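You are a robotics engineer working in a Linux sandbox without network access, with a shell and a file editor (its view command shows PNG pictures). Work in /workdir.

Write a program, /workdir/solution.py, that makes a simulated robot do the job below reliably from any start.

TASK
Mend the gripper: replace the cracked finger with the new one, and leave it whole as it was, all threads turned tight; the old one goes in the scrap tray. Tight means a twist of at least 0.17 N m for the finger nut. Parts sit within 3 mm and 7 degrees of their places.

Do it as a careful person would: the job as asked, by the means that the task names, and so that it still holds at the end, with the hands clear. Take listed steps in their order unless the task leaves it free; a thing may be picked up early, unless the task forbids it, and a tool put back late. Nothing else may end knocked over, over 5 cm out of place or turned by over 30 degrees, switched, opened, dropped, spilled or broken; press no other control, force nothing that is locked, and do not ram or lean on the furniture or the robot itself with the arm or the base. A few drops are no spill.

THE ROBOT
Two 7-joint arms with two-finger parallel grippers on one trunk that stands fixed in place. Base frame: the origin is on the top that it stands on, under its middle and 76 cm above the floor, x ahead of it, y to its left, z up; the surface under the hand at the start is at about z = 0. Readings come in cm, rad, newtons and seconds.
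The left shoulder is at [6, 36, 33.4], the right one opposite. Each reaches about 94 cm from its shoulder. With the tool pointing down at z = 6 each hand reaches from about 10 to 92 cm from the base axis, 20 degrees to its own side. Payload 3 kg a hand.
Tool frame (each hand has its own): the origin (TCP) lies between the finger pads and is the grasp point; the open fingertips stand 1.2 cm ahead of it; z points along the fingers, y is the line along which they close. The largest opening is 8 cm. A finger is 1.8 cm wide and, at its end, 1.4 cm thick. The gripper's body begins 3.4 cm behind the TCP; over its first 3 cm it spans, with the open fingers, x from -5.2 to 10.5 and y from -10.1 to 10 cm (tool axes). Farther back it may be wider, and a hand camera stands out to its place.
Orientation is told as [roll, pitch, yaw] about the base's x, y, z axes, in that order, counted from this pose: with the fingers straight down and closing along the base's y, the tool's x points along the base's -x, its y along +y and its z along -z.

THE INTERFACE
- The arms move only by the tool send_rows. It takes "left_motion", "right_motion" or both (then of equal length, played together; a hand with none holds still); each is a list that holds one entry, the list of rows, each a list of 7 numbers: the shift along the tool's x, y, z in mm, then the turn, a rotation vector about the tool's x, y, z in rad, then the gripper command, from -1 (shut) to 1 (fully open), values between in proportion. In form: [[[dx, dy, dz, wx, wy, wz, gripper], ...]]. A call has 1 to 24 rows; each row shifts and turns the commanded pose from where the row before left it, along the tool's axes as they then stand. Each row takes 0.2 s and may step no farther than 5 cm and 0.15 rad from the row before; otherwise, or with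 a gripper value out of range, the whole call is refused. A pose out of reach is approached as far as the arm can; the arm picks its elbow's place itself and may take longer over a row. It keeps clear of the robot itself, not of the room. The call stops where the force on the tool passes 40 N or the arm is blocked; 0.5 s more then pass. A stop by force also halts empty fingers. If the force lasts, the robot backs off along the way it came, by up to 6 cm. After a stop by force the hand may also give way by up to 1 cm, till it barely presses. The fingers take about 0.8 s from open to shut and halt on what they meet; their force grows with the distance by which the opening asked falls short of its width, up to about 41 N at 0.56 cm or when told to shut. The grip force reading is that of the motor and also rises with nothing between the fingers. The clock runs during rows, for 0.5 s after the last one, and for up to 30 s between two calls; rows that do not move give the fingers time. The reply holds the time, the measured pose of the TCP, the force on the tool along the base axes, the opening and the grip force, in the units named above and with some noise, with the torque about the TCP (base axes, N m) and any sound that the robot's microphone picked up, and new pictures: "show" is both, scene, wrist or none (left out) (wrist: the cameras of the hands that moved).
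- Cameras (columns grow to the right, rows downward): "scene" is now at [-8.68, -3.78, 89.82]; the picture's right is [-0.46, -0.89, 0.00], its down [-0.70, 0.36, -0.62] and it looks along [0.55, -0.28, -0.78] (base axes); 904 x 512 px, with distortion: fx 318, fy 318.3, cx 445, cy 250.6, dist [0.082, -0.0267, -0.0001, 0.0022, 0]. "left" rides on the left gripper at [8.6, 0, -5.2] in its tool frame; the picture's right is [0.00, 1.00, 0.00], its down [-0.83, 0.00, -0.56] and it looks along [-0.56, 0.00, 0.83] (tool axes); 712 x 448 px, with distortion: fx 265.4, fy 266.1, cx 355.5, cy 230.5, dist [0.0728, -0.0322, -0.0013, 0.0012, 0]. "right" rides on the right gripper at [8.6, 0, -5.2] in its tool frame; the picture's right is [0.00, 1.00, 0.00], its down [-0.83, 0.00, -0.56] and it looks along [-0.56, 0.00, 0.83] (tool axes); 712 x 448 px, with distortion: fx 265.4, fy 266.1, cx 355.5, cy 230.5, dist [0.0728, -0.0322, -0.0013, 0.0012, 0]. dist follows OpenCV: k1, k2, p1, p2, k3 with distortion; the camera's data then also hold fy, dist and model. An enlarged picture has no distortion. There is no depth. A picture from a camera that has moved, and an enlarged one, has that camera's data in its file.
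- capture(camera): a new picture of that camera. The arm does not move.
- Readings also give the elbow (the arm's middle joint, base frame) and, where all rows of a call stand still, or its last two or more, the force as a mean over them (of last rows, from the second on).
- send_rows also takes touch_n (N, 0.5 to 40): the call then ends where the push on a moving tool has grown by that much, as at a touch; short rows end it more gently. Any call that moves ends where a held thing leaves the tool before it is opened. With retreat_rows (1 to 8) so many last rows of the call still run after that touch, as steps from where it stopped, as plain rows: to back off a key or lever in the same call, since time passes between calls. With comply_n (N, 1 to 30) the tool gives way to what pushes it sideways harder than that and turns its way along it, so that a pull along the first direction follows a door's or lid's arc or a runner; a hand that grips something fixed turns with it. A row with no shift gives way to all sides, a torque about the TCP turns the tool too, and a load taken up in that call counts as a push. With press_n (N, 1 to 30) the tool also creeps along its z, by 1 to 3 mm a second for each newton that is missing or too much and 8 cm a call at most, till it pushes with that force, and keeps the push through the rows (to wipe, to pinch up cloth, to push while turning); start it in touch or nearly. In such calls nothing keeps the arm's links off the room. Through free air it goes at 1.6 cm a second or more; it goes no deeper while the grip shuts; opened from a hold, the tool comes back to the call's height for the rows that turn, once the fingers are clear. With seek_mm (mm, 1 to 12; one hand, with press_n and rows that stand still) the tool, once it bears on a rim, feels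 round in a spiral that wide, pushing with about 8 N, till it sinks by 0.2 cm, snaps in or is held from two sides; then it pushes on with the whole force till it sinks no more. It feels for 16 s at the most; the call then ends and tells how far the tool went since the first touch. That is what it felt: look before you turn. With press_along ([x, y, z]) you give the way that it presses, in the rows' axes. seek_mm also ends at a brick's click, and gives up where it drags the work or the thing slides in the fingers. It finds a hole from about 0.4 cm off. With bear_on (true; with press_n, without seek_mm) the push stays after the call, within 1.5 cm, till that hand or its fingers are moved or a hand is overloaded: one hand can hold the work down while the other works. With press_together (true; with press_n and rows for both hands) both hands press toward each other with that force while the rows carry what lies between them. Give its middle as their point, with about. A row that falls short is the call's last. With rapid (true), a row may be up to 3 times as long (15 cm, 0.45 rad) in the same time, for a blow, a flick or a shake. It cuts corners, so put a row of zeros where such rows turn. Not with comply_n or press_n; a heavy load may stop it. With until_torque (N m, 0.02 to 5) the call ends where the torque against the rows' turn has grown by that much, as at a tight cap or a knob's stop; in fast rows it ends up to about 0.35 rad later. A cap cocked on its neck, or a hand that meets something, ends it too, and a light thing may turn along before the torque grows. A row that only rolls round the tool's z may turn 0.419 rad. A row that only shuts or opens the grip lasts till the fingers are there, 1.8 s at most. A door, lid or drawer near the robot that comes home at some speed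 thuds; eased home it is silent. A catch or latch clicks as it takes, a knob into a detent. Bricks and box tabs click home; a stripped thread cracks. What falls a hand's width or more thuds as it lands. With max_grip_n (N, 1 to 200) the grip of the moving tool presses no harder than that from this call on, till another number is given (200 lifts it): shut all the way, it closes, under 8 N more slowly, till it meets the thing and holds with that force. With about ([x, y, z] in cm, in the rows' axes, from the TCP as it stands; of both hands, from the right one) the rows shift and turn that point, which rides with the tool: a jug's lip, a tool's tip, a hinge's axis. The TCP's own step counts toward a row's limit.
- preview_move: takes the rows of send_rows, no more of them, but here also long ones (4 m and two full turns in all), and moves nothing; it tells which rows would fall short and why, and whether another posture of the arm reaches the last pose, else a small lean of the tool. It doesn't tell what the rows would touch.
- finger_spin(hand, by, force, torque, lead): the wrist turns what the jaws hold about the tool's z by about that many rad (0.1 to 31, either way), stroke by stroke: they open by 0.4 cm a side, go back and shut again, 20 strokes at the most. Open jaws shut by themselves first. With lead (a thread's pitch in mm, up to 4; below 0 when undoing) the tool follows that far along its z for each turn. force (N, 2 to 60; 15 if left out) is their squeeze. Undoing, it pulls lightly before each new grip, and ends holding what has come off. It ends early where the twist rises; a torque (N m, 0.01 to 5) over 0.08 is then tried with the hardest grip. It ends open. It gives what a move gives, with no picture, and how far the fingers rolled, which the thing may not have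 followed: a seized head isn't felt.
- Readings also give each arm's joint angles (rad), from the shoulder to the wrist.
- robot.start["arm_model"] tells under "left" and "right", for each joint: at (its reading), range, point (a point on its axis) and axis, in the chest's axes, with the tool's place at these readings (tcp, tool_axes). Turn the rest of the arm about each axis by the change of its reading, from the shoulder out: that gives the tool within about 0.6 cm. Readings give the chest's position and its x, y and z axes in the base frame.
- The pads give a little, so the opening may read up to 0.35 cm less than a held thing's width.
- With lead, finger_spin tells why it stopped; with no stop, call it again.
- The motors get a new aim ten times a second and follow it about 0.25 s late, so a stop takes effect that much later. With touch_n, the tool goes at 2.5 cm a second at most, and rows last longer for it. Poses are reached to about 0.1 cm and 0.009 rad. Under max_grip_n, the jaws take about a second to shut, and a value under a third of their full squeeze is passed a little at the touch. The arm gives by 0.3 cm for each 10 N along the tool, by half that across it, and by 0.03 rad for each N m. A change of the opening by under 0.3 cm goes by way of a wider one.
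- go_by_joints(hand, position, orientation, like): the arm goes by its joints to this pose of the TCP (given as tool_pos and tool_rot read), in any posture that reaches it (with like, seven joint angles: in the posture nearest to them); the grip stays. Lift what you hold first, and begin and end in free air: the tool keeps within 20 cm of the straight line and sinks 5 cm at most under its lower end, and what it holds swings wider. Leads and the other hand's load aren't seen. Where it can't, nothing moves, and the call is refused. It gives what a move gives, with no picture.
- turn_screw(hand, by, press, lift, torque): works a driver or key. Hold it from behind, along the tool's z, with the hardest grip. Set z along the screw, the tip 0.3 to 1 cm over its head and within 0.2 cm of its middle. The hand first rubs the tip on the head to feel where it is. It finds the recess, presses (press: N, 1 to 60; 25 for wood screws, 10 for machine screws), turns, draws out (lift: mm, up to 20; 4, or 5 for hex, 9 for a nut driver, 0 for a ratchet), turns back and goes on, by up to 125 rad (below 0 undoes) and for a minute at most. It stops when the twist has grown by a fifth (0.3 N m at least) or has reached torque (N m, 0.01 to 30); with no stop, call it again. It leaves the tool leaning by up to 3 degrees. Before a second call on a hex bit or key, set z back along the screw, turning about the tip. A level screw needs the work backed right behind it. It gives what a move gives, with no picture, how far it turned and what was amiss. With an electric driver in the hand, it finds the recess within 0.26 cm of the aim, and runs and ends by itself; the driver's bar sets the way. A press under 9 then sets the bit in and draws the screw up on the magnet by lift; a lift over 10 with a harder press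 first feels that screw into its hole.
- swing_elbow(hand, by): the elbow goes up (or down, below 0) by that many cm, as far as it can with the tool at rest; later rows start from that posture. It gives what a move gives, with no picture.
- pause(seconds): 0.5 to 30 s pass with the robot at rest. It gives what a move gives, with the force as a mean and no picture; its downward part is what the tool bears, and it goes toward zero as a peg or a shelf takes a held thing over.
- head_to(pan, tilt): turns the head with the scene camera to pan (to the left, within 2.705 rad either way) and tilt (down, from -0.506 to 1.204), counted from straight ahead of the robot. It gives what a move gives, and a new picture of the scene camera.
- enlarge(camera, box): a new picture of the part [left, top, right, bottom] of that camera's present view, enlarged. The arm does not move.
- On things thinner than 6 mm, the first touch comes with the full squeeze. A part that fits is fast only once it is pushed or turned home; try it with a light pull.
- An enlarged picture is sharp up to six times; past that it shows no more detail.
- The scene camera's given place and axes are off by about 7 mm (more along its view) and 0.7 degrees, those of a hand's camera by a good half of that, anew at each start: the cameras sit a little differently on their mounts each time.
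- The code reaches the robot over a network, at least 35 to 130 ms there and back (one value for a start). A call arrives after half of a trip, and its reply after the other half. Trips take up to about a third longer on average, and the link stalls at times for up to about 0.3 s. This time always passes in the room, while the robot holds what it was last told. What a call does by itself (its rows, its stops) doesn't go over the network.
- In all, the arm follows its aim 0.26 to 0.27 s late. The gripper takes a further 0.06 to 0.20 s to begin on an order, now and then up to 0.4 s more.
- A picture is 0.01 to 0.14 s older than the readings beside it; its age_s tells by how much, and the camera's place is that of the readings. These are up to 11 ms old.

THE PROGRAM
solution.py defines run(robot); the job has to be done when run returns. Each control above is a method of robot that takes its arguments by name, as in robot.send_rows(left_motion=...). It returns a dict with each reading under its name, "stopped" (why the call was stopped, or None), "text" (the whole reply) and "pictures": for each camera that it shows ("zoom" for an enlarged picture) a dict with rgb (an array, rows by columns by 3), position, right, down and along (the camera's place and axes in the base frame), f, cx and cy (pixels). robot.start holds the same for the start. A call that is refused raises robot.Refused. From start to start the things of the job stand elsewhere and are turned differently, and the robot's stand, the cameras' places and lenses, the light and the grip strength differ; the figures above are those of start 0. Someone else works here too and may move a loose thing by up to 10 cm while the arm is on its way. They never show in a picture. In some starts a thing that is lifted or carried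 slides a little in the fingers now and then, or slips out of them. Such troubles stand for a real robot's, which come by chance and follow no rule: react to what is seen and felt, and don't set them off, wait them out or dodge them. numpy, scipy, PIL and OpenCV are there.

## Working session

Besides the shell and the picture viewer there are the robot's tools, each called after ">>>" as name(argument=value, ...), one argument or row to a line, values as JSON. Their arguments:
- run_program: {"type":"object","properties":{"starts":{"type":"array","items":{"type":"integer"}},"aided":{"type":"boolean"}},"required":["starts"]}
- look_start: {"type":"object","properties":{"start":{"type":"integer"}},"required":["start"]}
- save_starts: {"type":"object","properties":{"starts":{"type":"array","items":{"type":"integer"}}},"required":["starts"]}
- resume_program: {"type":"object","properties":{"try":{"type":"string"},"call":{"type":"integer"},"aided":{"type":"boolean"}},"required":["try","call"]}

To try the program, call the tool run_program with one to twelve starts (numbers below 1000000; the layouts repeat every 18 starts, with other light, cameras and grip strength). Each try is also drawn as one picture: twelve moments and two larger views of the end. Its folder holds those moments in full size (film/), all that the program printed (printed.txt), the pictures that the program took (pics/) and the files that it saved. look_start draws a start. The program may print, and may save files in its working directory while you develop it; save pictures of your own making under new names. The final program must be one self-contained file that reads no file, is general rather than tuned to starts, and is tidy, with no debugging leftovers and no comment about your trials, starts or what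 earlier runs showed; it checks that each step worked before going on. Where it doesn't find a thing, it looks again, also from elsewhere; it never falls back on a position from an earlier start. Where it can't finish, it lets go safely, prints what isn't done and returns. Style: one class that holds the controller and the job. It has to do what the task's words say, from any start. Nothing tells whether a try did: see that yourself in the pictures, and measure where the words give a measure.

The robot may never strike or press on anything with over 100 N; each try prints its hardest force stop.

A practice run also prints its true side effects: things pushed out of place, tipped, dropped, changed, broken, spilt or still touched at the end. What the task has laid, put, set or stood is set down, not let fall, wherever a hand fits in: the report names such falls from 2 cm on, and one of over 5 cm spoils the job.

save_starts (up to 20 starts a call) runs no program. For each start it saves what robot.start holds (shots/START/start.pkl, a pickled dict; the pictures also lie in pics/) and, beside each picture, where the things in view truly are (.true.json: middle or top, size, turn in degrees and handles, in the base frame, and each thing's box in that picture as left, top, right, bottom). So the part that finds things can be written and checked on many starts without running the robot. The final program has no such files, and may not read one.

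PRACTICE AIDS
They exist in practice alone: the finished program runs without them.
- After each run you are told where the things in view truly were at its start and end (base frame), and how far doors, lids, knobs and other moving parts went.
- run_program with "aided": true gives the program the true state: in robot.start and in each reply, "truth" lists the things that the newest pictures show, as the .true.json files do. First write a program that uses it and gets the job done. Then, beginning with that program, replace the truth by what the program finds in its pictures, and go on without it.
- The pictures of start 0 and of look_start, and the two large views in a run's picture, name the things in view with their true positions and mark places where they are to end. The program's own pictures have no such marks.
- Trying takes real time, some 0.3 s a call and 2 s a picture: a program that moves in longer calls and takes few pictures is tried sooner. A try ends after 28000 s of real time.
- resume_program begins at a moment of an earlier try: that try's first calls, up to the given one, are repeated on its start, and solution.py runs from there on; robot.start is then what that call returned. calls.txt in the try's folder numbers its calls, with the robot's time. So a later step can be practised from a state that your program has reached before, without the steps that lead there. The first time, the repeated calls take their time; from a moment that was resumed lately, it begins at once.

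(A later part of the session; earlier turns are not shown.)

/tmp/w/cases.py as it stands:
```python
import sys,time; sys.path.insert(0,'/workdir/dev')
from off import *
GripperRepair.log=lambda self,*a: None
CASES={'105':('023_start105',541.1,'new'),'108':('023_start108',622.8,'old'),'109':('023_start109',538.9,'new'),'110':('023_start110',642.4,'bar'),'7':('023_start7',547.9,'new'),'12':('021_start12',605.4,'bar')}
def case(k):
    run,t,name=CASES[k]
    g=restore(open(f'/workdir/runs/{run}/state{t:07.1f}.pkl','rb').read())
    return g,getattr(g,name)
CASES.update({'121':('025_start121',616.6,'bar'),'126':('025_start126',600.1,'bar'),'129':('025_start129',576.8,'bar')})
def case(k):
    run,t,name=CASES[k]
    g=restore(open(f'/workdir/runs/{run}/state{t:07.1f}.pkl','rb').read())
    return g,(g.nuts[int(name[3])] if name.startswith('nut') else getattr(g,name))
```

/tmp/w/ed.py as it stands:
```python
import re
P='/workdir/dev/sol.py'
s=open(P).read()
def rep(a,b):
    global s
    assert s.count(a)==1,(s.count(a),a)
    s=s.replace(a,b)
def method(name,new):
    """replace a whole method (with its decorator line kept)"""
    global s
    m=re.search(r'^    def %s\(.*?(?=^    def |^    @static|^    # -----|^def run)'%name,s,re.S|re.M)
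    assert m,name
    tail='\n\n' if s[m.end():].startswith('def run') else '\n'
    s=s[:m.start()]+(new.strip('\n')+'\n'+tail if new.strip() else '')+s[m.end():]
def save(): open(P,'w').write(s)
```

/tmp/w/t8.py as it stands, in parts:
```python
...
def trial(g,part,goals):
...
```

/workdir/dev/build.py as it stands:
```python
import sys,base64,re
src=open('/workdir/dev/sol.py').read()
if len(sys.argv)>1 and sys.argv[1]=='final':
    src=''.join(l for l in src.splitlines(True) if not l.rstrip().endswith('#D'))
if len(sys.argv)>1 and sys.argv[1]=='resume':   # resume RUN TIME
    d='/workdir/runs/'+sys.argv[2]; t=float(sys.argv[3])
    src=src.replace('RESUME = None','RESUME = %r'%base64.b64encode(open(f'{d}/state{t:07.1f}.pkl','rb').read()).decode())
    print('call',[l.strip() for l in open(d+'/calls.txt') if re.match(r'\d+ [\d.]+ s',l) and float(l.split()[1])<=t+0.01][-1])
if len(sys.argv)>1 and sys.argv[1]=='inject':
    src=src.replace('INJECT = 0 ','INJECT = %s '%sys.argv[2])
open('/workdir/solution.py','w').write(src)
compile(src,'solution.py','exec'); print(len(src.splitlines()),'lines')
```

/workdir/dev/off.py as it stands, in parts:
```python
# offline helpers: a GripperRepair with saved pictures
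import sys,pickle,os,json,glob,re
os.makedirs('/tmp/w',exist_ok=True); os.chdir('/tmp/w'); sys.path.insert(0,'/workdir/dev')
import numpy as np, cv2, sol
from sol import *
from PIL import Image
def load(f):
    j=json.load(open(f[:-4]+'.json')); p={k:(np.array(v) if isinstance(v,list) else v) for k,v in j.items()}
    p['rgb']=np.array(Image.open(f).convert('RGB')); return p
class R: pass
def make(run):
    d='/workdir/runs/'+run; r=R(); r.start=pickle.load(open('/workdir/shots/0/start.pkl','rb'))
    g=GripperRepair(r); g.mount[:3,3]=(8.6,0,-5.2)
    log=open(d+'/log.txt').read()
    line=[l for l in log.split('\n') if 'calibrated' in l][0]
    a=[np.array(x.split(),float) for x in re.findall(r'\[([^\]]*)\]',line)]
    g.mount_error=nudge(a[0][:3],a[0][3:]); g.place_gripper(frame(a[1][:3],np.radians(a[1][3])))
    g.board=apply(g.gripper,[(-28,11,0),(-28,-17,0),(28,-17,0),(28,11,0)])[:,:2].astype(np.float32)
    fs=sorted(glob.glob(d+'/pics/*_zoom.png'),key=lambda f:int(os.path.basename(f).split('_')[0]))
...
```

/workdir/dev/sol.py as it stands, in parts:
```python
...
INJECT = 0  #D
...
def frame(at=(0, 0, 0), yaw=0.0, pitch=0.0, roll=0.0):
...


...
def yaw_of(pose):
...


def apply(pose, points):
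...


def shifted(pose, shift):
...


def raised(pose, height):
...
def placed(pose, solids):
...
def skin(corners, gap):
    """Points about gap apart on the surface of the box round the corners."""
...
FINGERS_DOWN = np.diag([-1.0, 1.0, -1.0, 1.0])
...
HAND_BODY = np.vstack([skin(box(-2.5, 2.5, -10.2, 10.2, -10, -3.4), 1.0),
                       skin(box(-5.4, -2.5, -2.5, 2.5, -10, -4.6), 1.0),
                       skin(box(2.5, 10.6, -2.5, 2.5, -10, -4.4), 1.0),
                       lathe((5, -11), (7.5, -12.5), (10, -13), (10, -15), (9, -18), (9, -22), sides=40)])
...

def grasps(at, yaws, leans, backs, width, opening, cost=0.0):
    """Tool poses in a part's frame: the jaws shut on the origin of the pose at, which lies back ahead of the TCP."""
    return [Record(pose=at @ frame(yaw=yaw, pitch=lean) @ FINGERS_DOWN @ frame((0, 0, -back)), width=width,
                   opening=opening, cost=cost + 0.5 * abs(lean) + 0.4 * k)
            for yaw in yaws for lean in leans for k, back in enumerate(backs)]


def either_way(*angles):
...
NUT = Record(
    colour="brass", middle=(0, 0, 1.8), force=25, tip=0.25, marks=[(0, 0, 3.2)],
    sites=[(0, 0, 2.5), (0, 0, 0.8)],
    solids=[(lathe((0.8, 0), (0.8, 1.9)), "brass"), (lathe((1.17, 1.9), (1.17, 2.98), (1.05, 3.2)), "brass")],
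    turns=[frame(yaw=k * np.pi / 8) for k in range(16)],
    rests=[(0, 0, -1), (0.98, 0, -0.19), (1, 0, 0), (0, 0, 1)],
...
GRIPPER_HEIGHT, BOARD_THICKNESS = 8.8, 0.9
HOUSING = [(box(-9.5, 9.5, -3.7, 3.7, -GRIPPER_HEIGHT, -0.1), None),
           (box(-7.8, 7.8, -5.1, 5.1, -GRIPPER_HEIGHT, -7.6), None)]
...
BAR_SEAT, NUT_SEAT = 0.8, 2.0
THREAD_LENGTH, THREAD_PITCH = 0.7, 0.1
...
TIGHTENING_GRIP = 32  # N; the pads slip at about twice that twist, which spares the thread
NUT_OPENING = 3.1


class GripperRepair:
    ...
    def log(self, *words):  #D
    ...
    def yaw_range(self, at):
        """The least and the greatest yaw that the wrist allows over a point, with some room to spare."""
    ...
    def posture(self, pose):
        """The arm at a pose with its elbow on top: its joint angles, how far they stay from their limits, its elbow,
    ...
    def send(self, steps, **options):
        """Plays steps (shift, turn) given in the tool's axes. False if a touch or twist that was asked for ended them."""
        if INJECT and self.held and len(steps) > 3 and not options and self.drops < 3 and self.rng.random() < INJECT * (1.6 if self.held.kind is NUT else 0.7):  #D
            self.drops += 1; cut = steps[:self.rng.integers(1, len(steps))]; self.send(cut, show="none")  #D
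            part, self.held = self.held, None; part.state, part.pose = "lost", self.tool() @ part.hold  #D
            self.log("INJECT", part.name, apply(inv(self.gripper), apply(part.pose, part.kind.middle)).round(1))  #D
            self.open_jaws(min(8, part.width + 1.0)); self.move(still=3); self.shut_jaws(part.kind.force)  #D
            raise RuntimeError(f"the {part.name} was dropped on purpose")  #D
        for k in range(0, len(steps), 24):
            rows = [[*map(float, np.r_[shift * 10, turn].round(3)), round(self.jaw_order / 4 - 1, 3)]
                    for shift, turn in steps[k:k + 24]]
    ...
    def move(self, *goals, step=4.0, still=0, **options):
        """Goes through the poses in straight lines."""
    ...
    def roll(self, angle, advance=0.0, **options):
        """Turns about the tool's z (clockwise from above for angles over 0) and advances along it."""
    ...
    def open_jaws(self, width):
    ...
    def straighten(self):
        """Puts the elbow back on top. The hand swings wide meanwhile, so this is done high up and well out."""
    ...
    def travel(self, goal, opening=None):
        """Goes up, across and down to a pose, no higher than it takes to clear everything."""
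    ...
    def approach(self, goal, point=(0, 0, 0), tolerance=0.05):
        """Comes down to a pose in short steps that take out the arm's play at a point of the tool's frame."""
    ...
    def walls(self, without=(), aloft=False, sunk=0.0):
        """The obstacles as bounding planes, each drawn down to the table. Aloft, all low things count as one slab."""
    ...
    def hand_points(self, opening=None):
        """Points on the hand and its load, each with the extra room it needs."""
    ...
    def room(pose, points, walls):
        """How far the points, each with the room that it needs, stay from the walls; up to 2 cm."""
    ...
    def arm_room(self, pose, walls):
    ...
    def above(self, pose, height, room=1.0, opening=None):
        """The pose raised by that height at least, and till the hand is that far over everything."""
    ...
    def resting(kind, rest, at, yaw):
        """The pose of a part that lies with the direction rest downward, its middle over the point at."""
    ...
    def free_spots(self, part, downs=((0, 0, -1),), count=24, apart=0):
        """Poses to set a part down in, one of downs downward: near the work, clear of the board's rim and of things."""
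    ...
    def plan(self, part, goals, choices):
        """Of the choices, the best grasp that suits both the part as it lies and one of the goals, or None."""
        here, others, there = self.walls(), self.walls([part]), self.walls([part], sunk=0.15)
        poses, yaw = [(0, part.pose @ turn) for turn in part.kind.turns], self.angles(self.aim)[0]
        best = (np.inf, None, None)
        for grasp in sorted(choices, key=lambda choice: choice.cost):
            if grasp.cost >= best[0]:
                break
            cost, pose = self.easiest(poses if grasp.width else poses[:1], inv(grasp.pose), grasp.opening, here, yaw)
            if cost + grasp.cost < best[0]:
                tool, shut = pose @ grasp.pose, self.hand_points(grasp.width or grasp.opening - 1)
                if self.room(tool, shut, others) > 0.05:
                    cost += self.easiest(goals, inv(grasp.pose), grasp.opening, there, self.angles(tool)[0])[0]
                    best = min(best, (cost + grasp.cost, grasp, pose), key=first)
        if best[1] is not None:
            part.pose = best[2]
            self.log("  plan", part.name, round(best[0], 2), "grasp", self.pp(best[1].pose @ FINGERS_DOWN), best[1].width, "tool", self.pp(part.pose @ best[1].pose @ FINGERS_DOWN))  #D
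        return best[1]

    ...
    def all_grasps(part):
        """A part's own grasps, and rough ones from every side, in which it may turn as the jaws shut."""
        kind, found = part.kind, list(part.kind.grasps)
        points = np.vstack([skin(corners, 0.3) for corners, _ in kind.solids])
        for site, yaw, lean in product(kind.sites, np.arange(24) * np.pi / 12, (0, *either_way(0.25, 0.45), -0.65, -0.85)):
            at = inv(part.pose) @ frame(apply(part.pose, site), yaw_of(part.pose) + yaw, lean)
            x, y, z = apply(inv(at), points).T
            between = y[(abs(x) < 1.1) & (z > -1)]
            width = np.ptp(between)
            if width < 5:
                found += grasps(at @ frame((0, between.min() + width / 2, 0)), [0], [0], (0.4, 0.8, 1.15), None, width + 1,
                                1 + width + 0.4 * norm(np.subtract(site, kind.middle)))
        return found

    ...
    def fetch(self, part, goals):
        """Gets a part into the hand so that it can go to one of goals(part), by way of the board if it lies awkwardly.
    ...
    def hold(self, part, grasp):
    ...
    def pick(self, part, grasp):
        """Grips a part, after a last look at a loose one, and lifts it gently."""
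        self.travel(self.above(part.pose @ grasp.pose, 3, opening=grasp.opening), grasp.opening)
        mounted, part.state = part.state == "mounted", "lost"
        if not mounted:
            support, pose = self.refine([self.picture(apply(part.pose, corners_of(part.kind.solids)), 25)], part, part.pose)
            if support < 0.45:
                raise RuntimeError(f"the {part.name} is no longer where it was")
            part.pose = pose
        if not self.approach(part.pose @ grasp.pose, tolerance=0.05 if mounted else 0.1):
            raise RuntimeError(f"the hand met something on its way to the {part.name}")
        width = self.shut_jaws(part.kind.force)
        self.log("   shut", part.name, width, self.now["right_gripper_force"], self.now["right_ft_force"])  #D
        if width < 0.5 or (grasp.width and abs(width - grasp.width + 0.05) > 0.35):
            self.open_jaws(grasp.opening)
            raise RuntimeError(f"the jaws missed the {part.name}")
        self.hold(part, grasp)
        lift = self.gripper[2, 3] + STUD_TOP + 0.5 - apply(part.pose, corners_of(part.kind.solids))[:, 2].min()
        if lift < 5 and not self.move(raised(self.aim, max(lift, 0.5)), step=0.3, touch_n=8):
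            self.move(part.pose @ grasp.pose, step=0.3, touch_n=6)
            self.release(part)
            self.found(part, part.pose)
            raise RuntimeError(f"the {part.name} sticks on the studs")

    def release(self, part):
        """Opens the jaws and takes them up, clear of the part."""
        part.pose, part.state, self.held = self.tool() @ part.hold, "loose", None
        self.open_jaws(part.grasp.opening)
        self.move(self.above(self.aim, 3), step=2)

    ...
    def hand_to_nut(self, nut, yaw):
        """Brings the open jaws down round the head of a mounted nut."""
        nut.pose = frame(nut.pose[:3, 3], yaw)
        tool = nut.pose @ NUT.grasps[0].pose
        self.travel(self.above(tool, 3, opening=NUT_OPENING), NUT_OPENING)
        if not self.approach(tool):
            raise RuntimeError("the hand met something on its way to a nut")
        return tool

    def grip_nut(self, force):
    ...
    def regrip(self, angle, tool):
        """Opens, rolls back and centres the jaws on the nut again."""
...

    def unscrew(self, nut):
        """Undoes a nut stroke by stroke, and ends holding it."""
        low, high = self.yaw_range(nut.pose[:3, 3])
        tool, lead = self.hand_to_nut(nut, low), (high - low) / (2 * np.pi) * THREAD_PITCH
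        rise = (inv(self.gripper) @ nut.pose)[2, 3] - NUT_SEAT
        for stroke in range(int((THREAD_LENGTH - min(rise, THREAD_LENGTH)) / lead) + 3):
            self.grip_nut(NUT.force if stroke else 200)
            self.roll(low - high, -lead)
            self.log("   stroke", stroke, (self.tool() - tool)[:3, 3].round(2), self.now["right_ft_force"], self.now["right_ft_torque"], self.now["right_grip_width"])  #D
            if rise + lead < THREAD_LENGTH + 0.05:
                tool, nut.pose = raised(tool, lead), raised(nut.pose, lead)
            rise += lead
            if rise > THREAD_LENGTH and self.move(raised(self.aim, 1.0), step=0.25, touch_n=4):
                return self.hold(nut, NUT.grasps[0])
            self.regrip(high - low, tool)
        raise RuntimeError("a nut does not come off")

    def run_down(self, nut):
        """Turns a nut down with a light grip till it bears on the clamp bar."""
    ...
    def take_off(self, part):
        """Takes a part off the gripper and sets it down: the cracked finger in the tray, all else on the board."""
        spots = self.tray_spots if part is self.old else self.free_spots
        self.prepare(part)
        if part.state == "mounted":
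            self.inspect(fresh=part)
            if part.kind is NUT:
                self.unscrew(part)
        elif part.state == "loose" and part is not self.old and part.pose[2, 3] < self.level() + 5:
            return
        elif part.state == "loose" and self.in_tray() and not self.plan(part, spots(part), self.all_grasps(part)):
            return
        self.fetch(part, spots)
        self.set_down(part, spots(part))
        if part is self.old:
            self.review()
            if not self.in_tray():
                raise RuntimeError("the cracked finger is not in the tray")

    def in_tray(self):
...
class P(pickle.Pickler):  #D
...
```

```bash
cd /tmp/w && echo "CASES['142']=('026_start142',915.8,'nut1')" >> cases.py && cat > t7.py <<'E'
from cases import *
from collections import Counter
for k in sys.argv[1:] or CASES:
    g,part=case(k); walls=g.walls(); c=Counter(); ok=[]
    names=['H']*2+['x']*(len(walls)-4)+['leaflet','board']
    def who(pose,pts):
        return ','.join(sorted({names[i] for i,w in enumerate(walls) if g.room(pose,pts,[w])<0.08}))
    for gr in g.all_grasps(part):
      for turn in (part.kind.turns if gr.width else part.kind.turns[:1]):
        pose=part.pose@turn@gr.pose
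        lean=np.arccos(np.clip(-pose[2,2],-1,1))
        if lean>1.2: c['lean']+=1; continue
        pts=g.hand_points(gr.opening); n=len(pts[0])-len(HAND_BODY)
        if g.room(pose,(pts[0][:n],pts[1][:n]),walls)<0.08: c['jaws']+=1; continue
        if g.room(pose,(pts[0][n:],pts[1][n:]),walls)<0.08: c['body '+who(pose,(pts[0][n:],pts[1][n:]))]+=1; continue
        if g.posture(pose).spare<0.1: c['joints']+=1; continue
        if g.arm_room(pose,walls)<0.3: c['links '+who(np.eye(4),g.posture(pose).links)]+=1; ok.append((round(g.arm_room(pose,walls),1),round(np.degrees(lean)),gr.width)); continue
        c['ok']+=1
    print(k,part.name,apply(inv(g.gripper),apply(part.pose,part.kind.middle)).round(1),dict(c),'spots',len(g.free_spots(part))//8); print(sorted(ok,key=lambda o:-o[0])[:10])
E
python3 t7.py 142; ls /workdir/runs/026_start142/film
```

```text
142 finger nut [10.4  7.5 -7.6] {'lean': 266, 'jaws': 669, 'body H,board,x': 26, 'body H,x': 46, 'body H,leaflet,x': 247, 'body leaflet': 37, 'body board,leaflet': 50, 'body H,leaflet': 37, 'body H,board,leaflet': 5, 'body H,board,leaflet,x': 6, 'body leaflet,x': 3} spots 24
[]
00_0s.png
01_46s.png
02_86s.png
03_142s.png
04_198s.png
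05_308s.png
06_428s.png
07_623s.png
08_730s.png
09_902s.png
10_1056s.png
11_1273s.png
```

```bash
cd /workdir && cat > /tmp/w/e10.py <<'E'
exec(open('/tmp/w/ed.py').read())
method('unscrew','''
    def unscrew(self, nut):
        """Undoes a nut stroke by stroke, and ends holding it."""
        low, high = self.yaw_range(nut.pose[:3, 3])
        tool, lead = self.hand_to_nut(nut, low), (high - low) / (2 * np.pi) * THREAD_PITCH
        rise = (inv(self.gripper) @ nut.pose)[2, 3] - NUT_SEAT
        for stroke in range(int((THREAD_LENGTH - min(rise, THREAD_LENGTH)) / lead) + 3):
            self.grip_nut(NUT.force if stroke else 200)
            self.roll(low - high, -lead)
            self.log("   stroke", stroke, (self.tool() - tool)[:3, 3].round(2), self.now["right_ft_force"], self.now["right_ft_torque"], self.now["right_grip_width"], self.now["right_joint angles"][2::2])  #D
            rise += lead
            if rise < THREAD_LENGTH + 0.05:
                tool, nut.pose = raised(tool, lead), raised(nut.pose, lead)
            elif self.draw_off(1.0):
                return self.hold(nut, NUT.grasps[0])
            self.regrip(high - low, tool)
        raise RuntimeError("a nut does not come off")
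''')
rep('''    def release(self, part):
''','''    def draw_off(self, height):
        """Gives way to any sideways force and lifts what the jaws hold. Where that sticks, goes back and says False."""
        start = shifted(self.aim, np.multiply(self.now["right_ft_force"], (ARM_GIVE, ARM_GIVE, 0)))
        self.move(start)
        if self.move(raised(start, height), step=0.25, touch_n=4 if height < 1.5 else 8):
            return True
        self.move(start, step=0.25, touch_n=6)
        return False

    def release(self, part):
''')
rep('''NUT_OPENING = 3.1
''','''NUT_OPENING = 3.1
ARM_GIVE = 0.015  # cm for each N across the tool
''')
rep('''        tool = nut.pose @ NUT.grasps[0].pose
''','''        tool = nut.pose @ NUT.grasps[0].pose
        if abs(self.now["right_joint angles"][2]) > 0.15:
            self.straighten()
''')
save()
E
python3 /tmp/w/e10.py; grep -n "sticks on the studs" -B8 dev/sol.py | head -14; grep -h " shut " runs/026_*/log.txt | awk '{$1="";print}' | sed 's/ shut //' | grep -v "finger nut" | head -24
```

```text
1255-            self.open_jaws(grasp.opening)
1256-            raise RuntimeError(f"the jaws missed the {part.name}")
1257-        self.hold(part, grasp)
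1258-        lift = self.gripper[2, 3] + STUD_TOP + 0.5 - apply(part.pose, corners_of(part.kind.solids))[:, 2].min()
1259-        if lift < 5 and not self.move(raised(self.aim, max(lift, 0.5)), step=0.3, touch_n=8):
1260-            self.move(part.pose @ grasp.pose, step=0.3, touch_n=6)
1261-            self.release(part)
1262-            self.found(part, part.pose)
1263:            raise RuntimeError(f"the {part.name} sticks on the studs")
clamp bar 6.52 29.3 [0.0, 0.2, 0.2]
cracked finger 2.35 29.0 [0.3, 0.2, 0.3]
new finger 2.34 29.5 [-0.2, 0.1, 0.9]
clamp bar 6.51 29.1 [-0.2, -1.0, 0.7]
clamp bar 6.51 28.4 [-1.0, 2.1, 0.3]
cracked finger 2.35 35.7 [0.0, 0.5, 0.6]
new finger 2.37 36.6 [0.4, 0.5, -0.2]
clamp bar 6.53 28.4 [0.9, -0.4, 0.5]
clamp bar 6.51 25.9 [-0.6, -0.6, 0.3]
cracked finger 2.37 26.1 [0.3, 0.7, 0.5]
new finger 2.37 25.9 [0.1, 0.2, 0.0]
clamp bar 6.53 25.6 [1.2, -0.9, -0.2]
clamp bar 6.51 25.9 [-2.5, 1.7, 0.8]
cracked finger 2.38 26.1 [-0.1, -0.4, -0.1]
new finger 1.23 26.1 [-1.3, -0.3, 0.8]
clamp bar 6.52 25.7 [0.8, 0.2, -0.3]
clamp bar 6.51 29.6 [0.0, -0.1, 0.2]
cracked finger 2.34 29.9 [0.4, 0.1, 0.4]
new finger 1.19 29.5 [0.1, 0.1, -0.2]
clamp bar 6.52 30.1 [0.2, 0.0, 0.1]
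clamp bar 6.54 23.2 [-3.5, 2.4, 0.2]
cracked finger 2.39 22.9 [0.1, 0.3, -0.3]
new finger 2.33 23.3 [-0.4, 0.0, 0.2]
clamp bar 6.52 23.0 [-0.2, 0.4, -0.1]
```

```bash
cd /workdir && cat > /tmp/w/e11.py <<'E'
exec(open('/tmp/w/ed.py').read())
method('draw_off','''
    def draw_off(self, height, force):
        """Gives way to any sideways force and lifts what the jaws hold. Where that sticks, goes back and says False."""
        start = shifted(self.aim, np.multiply(self.now["right_ft_force"], (ARM_GIVE, ARM_GIVE, 0)))
        self.move(start)
        if self.move(raised(start, height), step=0.25, touch_n=force):
            return True
        self.move(start, step=0.25, touch_n=6)
        return False
''')
rep('self.draw_off(1.0)','self.draw_off(1.0, 4)')
rep('''        if lift < 5 and not self.move(raised(self.aim, max(lift, 0.5)), step=0.3, touch_n=8):
            self.move(part.pose @ grasp.pose, step=0.3, touch_n=6)
''','''        if lift < 5 and not self.draw_off(max(lift, 0.5), 8):
''')
rep('''def grasps(at, yaws, leans, backs, width, opening, cost=0.0):
    """Tool poses in a part's frame: the jaws shut on the origin of the pose at, which lies back ahead of the TCP."""
    return [Record(pose=at @ frame(yaw=yaw, pitch=lean) @ FINGERS_DOWN @ frame((0, 0, -back)), width=width,
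                   opening=opening, cost=cost + 0.5 * abs(lean) + 0.4 * k)
            for yaw in yaws for lean in leans for k, back in enumerate(backs)]
''','''def grasps(at, yaws, leans, backs, width, opening, cost=0.0, aside=0.0):
    """Tool poses in a part's frame: the jaws shut on the origin of the pose at, which lies back ahead of the TCP.

    The hand comes down at entry. Where that is aside, one jaw sweeps the part to the middle.
    """
    poses = [(at @ frame(yaw=yaw, pitch=lean) @ FINGERS_DOWN @ frame((0, 0, -back)), 0.5 * abs(lean) + 0.4 * k)
             for yaw in yaws for lean in leans for k, back in enumerate(backs)]
    return [Record(pose=pose, entry=shifted(pose, aside * pose[:3, 1]), width=width, opening=opening, cost=cost + extra)
            for pose, extra in poses]
''')
rep('''            if width < 5:
                found += grasps(at @ frame((0, between.min() + width / 2, 0)), [0], [0], (0.4, 0.8, 1.15), None, width + 1,
                                1 + width + 0.4 * norm(np.subtract(site, kind.middle)))
''','''            at, cost = at @ frame((0, between.min() + width / 2, 0)), 1 + width + 0.4 * norm(np.subtract(site, kind.middle))
            if width < 5:
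                found += grasps(at, [0], [0], (0.4, 0.8, 1.15), None, width + 1, cost)
                for aside in either_way((7 - width) / 2):
                    found += grasps(at, [0], [0], (0.4, 1.0), None, 8, cost + 3, aside)
''')
rep('poses[:1], inv(grasp.pose), grasp.opening, here, yaw)','poses[:1], inv(grasp.entry), grasp.opening, here, yaw)')
rep('tool, shut = pose @ grasp.pose, self','tool, shut = pose @ grasp.entry, self')
rep('self.travel(self.above(part.pose @ grasp.pose, 3, opening','self.travel(self.above(part.pose @ grasp.entry, 3, opening')
rep('if not self.approach(part.pose @ grasp.pose, tol','if not self.approach(part.pose @ grasp.entry, tol')
rep('''best[1].width, "tool"''','''best[1].width, best[1].opening, "tool"''')
save()
E
python3 /tmp/w/e11.py; cd /tmp/w; sed -i 's/pose=part.pose@turn@gr.pose/pose=part.pose@turn@gr.entry/' t7.py; python3 t7.py 142; python3 t8.py 142
cat > t5.py <<'E'
# Monte Carlo: a part that has landed next to the housing.  t5.py CASE seed name count
from t8 import *
g,_=case(sys.argv[1]); rng=np.random.default_rng(int(sys.argv[2])); name=sys.argv[3]
part={'new':g.new,'bar':g.bar}.get(name,g.nuts[1])
if name=='bar': g.nuts[0].state='lost';g.nuts[1].state='lost'
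if name=='new': g.nuts[0].state='lost';g.nuts[1].state='lost';g.bar.state='lost'
if len(sys.argv)>5:
    full=g.all_grasps; g.all_grasps=lambda p:[x for x in full(p) if x.width or x.opening<8]
shapes=[cv2.convexHull(apply(inv(g.gripper),c)[:,:2].astype(np.float32)) for c,_ in placed(g.gripper,HOUSING)]
n=0
while n<int(sys.argv[4]):
    u,v,yaw=rng.uniform(-3,17),rng.uniform(-12,11),rng.uniform(0,6.28)
    pose=g.resting(part.kind,part.kind.rests[name=='lnut'],apply(g.gripper,(u,v,-GRIPPER_HEIGHT)),yaw+yaw_of(g.gripper))
    pts=np.vstack([apply(inv(g.gripper)@pose,skin(c,0.5)) for c,_ in part.kind.solids])[:,:2]
    gap=min(-cv2.pointPolygonTest(sh,tuple(map(float,p)),True) for sh in shapes for p in pts)
    if not 0.0<gap<4: continue
    n+=1; part.state,part.pose='loose',pose
    print(name,f'u{u:.1f} v{v:.1f} yaw{np.degrees(yaw):.0f} gap{gap:.1f}',trial(g,part,g.seats),flush=True)
E
grep "STEP put on the finger nut" /workdir/runs/026_start134/log.txt
```

```text
142 finger nut [10.4  7.5 -7.6] {'lean': 266, 'jaws': 1622, 'body H,board,x': 61, 'body H,x': 98, 'body H,leaflet,x': 441, 'body leaflet': 71, 'body board,leaflet': 88, 'body H,leaflet': 65, 'body H,board,leaflet': 6, 'body H,board,leaflet,x': 11, 'body leaflet,x': 7} spots 24
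[]
142 finger nut 2376 24 True -FAIL(33s)
  593.9 STEP put on the finger nut
  761.6 STEP put on the finger nut
```

```bash
cd /tmp/w; echo "CASES['134']=('026_start134',761.6,'nut1')" >> cases.py; (timeout 560 python3 t5.py 134 1 lnut 24 > a.txt &  timeout 560 python3 t5.py 134 1 lnut 24 old > b.txt; wait); paste a.txt <(awk '{print $NF}' b.txt)
cat > t15.py <<'E'
from cases import *
g,part=case('142'); walls=g.walls(); res=[]
for gr in g.all_grasps(part):
    if gr.width: continue
    pose=part.pose@gr.entry
    if -pose[2,2]<0.4: continue
    pts=g.hand_points(gr.opening)
    res.append((g.room(pose,pts,walls),pose,gr))
res.sort(key=lambda r:-r[0])
for r,pose,gr in res[:6]:
    pts=g.hand_points(gr.opening);P=apply(pose,pts[0]); loc=inv(g.gripper)@pose; out=[]
    for i,(lo,hi,pl) in enumerate(walls):
        d=(P@pl[:,:3].T+pl[:,3]).max(1)-pts[1]
        if d.min()<0.08: out.append((i,round(d.min(),1),pts[0][d.argmin()].round(1).tolist()))
    print(round(r,2),gr.opening,loc[:3,3].round(1),'z',loc[:3,2].round(2),'x',loc[:3,0].round(2),out,len(walls))
E
python3 t15.py
```

```text
lnut u7.2 v9.9 yaw52 gap2.8 RD0(2s)	RD0(2s)
lnut u13.6 v-2.6 yaw198 gap2.2 SRD0(35s)	SRD0(35s)
lnut u6.1 v-8.9 yaw145 gap1.9 SRD0(32s)	SRD0(32s)
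lnut u2.5 v-8.3 yaw349 gap2.0 SRD0(31s)	SRD0(31s)
lnut u7.3 v-9.3 yaw224 gap2.3 SRD0(34s)	SRD0(34s)
lnut u12.5 v2.1 yaw330 gap1.0 RD0(1s)	RD0(1s)
lnut u12.7 v-7.6 yaw289 gap3.0 RD0(4s)	RD0(4s)
lnut u0.8 v-10.1 yaw308 gap3.0 RD0(2s)	RD0(2s)
lnut u11.4 v7.2 yaw101 gap2.1 RD0(1s)	RD0(1s)
lnut u14.9 v-2.3 yaw212 gap3.4 SRD0(32s)	SRD0(32s)
lnut u10.8 v-7.9 yaw143 gap2.4 SRD0(34s)	SRD0(34s)
lnut u11.5 v3.0 yaw155 gap0.1 SRD0(36s)	-FAIL(30s)
lnut u14.3 v2.5 yaw292 gap3.4 SRD0(33s)	SRD0(33s)
lnut u11.0 v-9.0 yaw135 gap3.4 SRD0(32s)	SRD0(32s)
lnut u8.7 v7.3 yaw261 gap0.7 SRD0(31s)	SRD0(31s)
lnut u-0.8 v-7.3 yaw102 gap0.4 SRD0(33s)	SRD0(33s)
lnut u12.2 v1.7 yaw330 gap0.6 RD0(1s)	RD0(1s)
lnut u6.8 v-7.1 yaw48 gap0.0 SRD0(30s)	SRD0(30s)
lnut u12.4 v0.1 yaw54 gap1.1 RD0(1s)	RD0(1s)
lnut u13.8 v-3.0 yaw351 gap2.3 RD0(3s)	RD0(3s)
lnut u1.0 v10.7 yaw273 gap4.0 SRD0(29s)	SRD0(29s)
lnut u6.9 v10.3 yaw103 gap3.2 SRD0(29s)	SRD0(29s)
lnut u12.0 v-1.8 yaw75 gap1.2 -FAIL(31s)	-FAIL(28s)
lnut u9.1 v6.5 yaw227 gap0.4 SRD0(34s)	-FAIL(30s)
-0.74 8 [12.4  6.7 -6.4] z [ 0.  0. -1.] x [-0.06 -1.    0.  ] [(0, np.float64(-0.6), [9.7, 2.5, -5.3]), (27, np.float64(-0.7), [-10.0, 0.0, -13.0])] 29
-0.83 8 [12.7  8.1 -6.8] z [ 0.02  0.25 -0.97] x [-0.06 -0.97 -0.25] [(0, np.float64(-0.5), [10.6, 2.5, -6.3]), (7, np.float64(-0.0), [4.5, 8.9, -13.0]), (9, np.float64(-0.1), [2.5, 5.3, -10.0]), (10, np.float64(-0.5), [8.1, 5.9, -13.0]), (11, np.float64(-0.8), [8.1, 5.9, -13.0])] 29
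-0.88 8 [12.7  8.2 -7.4] z [ 0.02  0.25 -0.97] x [-0.06 -0.97 -0.25] [(0, np.float64(-0.5), [10.6, 2.5, -7.2]), (7, np.float64(-0.1), [4.5, 8.9, -13.0]), (9, np.float64(-0.0), [2.5, 4.4, -10.0]), (10, np.float64(-0.5), [8.1, 5.9, -13.0]), (11, np.float64(-0.9), [8.1, 5.9, -13.0]), (28, np.float64(-0.0), [0.9, 4.0, 1.3])] 29
-0.89 8 [12.4  6.7 -7. ] z [ 0.  0. -1.] x [-0.06 -1.    0.  ] [(0, np.float64(-0.6), [9.7, 2.5, -6.3]), (27, np.float64(-0.9), [-10.0, 0.0, -13.0])] 29
-1.25 8 [12.4  6.6 -7.1] z [ 0.02  0.25 -0.97] x [-0.06 -0.97 -0.25] [(0, np.float64(-1.2), [2.5, 3.4, -6.2]), (2, np.float64(-0.6), [2.5, 5.3, -9.1]), (6, np.float64(-1.1), [2.5, 5.3, -8.1]), (7, np.float64(-0.5), [3.1, 9.5, -13.0]), (8, np.float64(0.1), [3.1, 9.5, -15.0]), (9, np.float64(-1.3), [2.5, 5.3, -9.1]), (10, np.float64(-0.5), [6.1, 4.4, -12.5]), (11, np.float64(-0.9), [6.1, 4.4, -12.5])] 29
-1.28 8 [12.6  7.9 -6.9] z [ 0.03  0.43 -0.9 ] x [0.06 0.9  0.43] [(0, np.float64(-1.3), [-2.5, -4.4, -7.2]), (2, np.float64(-0.5), [-2.5, -5.3, -8.1]), (6, np.float64(-1.1), [-2.5, -5.3, -8.1]), (7, np.float64(-1.0), [-3.1, -9.5, -13.0]), (8, np.float64(-0.2), [-1.6, -9.9, -15.0]), (9, np.float64(-1.2), [-2.5, -5.3, -10.0]), (10, np.float64(-0.8), [-5.3, -5.3, -12.5]), (11, np.float64(-1.2), [-5.3, -5.3, -12.5]), (27, np.float64(-0.8), [10.6, -2.5, -4.4])] 29
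```

```bash
cd /workdir && grep -h "TRUE new finger" runs/026_start13[689]/log.txt | grep " 4.1," | cut -c1-90; grep "plan finger nut" runs/026_*/log.txt | awk -F'tool' '{split($2,a,/[\[\] ]+/); if (a[6]>20||a[6]<-20) print substr($1,1,22), $2}' | head -30; grep -h approach runs/026_*/log.txt | awk '{print $NF}' | sort -n | awk '{a[NR]=$1} END{print NR, a[1], a[2],a[3],a[int(NR*0.5)], a[NR-1], a[NR]}'; grep "STEP\|TROUBLE\|plan finger" runs/025_start130/log.txt | awk '$1>850' | cut -c1-170 | head
```

```text
    5.2       TRUE new finger (59.7, -34.1, 4.1, -131.0, 0)
  472.1       TRUE new finger (55.4, -37.8, 4.1, -128.0, 0)
    5.3       TRUE new finger (75.7, -23.8, 4.1, 65.0, 0)
  467.8       TRUE new finger (69.2, -21.5, 4.1, 47.0, 0)
    4.9       TRUE new finger (58.1, -36.8, 4.1, -171.0, 0)
  449.1       TRUE new finger (53.8, -39.9, 4.1, -179.0, 0)
runs/026_start142/log.  [ 74.04 -17.69   2.7   90.04  33.08  -0.61]
runs/026_start142/log.  [ 74.03 -17.67   2.71  90.13  33.08  -0.61]
runs/026_start142/log.  [ 74.07 -20.16   2.58 -90.09  47.4   -0.76]
runs/026_start142/log.  [ 69.33 -11.28   2.58 -45.09  47.4   -0.76]
runs/026_start142/log.  [ 74.03 -17.64   2.7   90.22  33.08  -0.61]
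runs/026_start142/log.  [ 74.07 -20.14   2.57 -90.    47.4   -0.76]
runs/026_start142/log.  [ 69.32 -11.27   2.57 -45.    47.4   -0.76]
runs/026_start142/log.  [ 74.03 -17.7    2.71  90.06  33.08  -0.61]
runs/026_start142/log.  [ 74.06 -20.2    2.58 -90.17  47.4   -0.76]
runs/026_start142/log.  [ 69.34 -11.31   2.58 -45.17  47.4   -0.76]
runs/026_start142/log.  [ 74.03 -17.66   2.7   90.18  33.08  -0.61]
runs/026_start142/log.  [ 74.06 -20.16   2.57 -90.04  47.4   -0.76]
runs/026_start142/log.  [ 69.32 -11.28   2.57 -45.04  47.4   -0.76]
runs/026_start142/log.  [ 74.04 -17.68   2.7   90.07  33.08  -0.61]
runs/026_start142/log.  [ 74.07 -20.18   2.57 -90.16  47.4   -0.76]
runs/026_start142/log.  [ 69.35 -11.3    2.57 -45.16  47.4   -0.76]
runs/026_start142/log.  [ 74.04 -17.7    2.69  90.03  33.08  -0.61]
runs/026_start142/log.  [ 74.07 -20.2    2.56 -90.2   47.4   -0.76]
runs/026_start142/log.  [ 69.35 -11.31   2.56 -45.2   47.4   -0.76]
220 -0.979 -0.689 -0.686 -0.145 0.246 0.257
  854.0 STEP put on the finger nut
  873.9   plan finger nut 0.02 grasp [0. 0. 3. 0. 0. 0.] 2.3 tool [ 76.94 -18.8    3.75 -50.38  -0.29   0.1 ]
  888.0 TROUBLE put on the finger nut the jaws missed the finger nut
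  888.0 STEP put on the finger nut
  925.0   plan finger nut 4.23 grasp [  -0.42   -0.17    0.82 -119.03   86.55   67.28] None tool [ 69.56 -10.39   2.34 133.08   0.     0.  ]
  964.6   plan finger nut 4.19 grasp [  -0.42   -0.17    0.82 -114.98   85.96   71.44] None tool [ 73.23 -18.07   2.31 135.97   0.     0.  ]
  993.3 TROUBLE put on the finger nut the finger nut was dropped on purpose
  993.3 STEP put on the finger nut
 1024.0   plan finger nut 3.35 grasp [ 0.69  0.    2.95  0.   60.16  0.  ] 2.3 tool [ 72.8  -17.36   2.85 136.1  -19.93  -4.76]
 1047.7 TROUBLE put on the finger nut the finger nut found no footing
```

```bash
cd /workdir && cat > /tmp/w/e12.py <<'E'
exec(open('/tmp/w/ed.py').read())
rep('''        self.fetch(part, spots)
''','''        self.fetch(part, spots)
        if INJECT < 0 and part.kind is NUT and not getattr(part, "toppled", 0):  #D
            part.toppled = 1; u, v = self.rng.uniform(13, 22), self.rng.uniform(-9, 5)  #D
            at = apply(self.gripper, (u, v, 0)); self.travel(self.above(frame(at, self.rng.uniform(-1.2, 1.8), self.rng.choice([-0.5, 0.5])) @ FINGERS_DOWN, -4))  #D
            self.held = None; part.state, part.pose = "lost", self.tool() @ part.hold; self.log("INJECT", part.name, u, v)  #D
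            self.open_jaws(4); self.move(still=3); raise RuntimeError(f"the {part.name} was dropped on purpose")  #D
''')
rep("if INJECT and self.held","if INJECT > 0 and self.held")
save()
E
python3 /tmp/w/e12.py && python3 dev/build.py inject -1 && cp dev/sol.py dev/sol_027.py
cat > dev/sumup.py <<'E'
import sys,glob,re
for d in sorted(glob.glob(f'/workdir/runs/{sys.argv[1]}_*')):
    L=open(d+'/log.txt').read().split('\n')
    q3=[abs(float(l.split()[-1])) for l in L if ' approach ' in l]
    print(d.split('/')[-1],'t',L[-2].split()[0],'maxq3 %.2f'%max(q3),'elbow',sum(' elbow ' in l for l in L),'str',sum('straightened' in l for l in L),[re.sub(r'TROUBLE (put on|take off) the (finger nut|clamp bar|new finger|cracked finger) (the )?','',' '.join(l.split())) for l in L if 'TROUBLE' in l and 'purpose' not in l][:6])
E
```

```text
1575 lines
```

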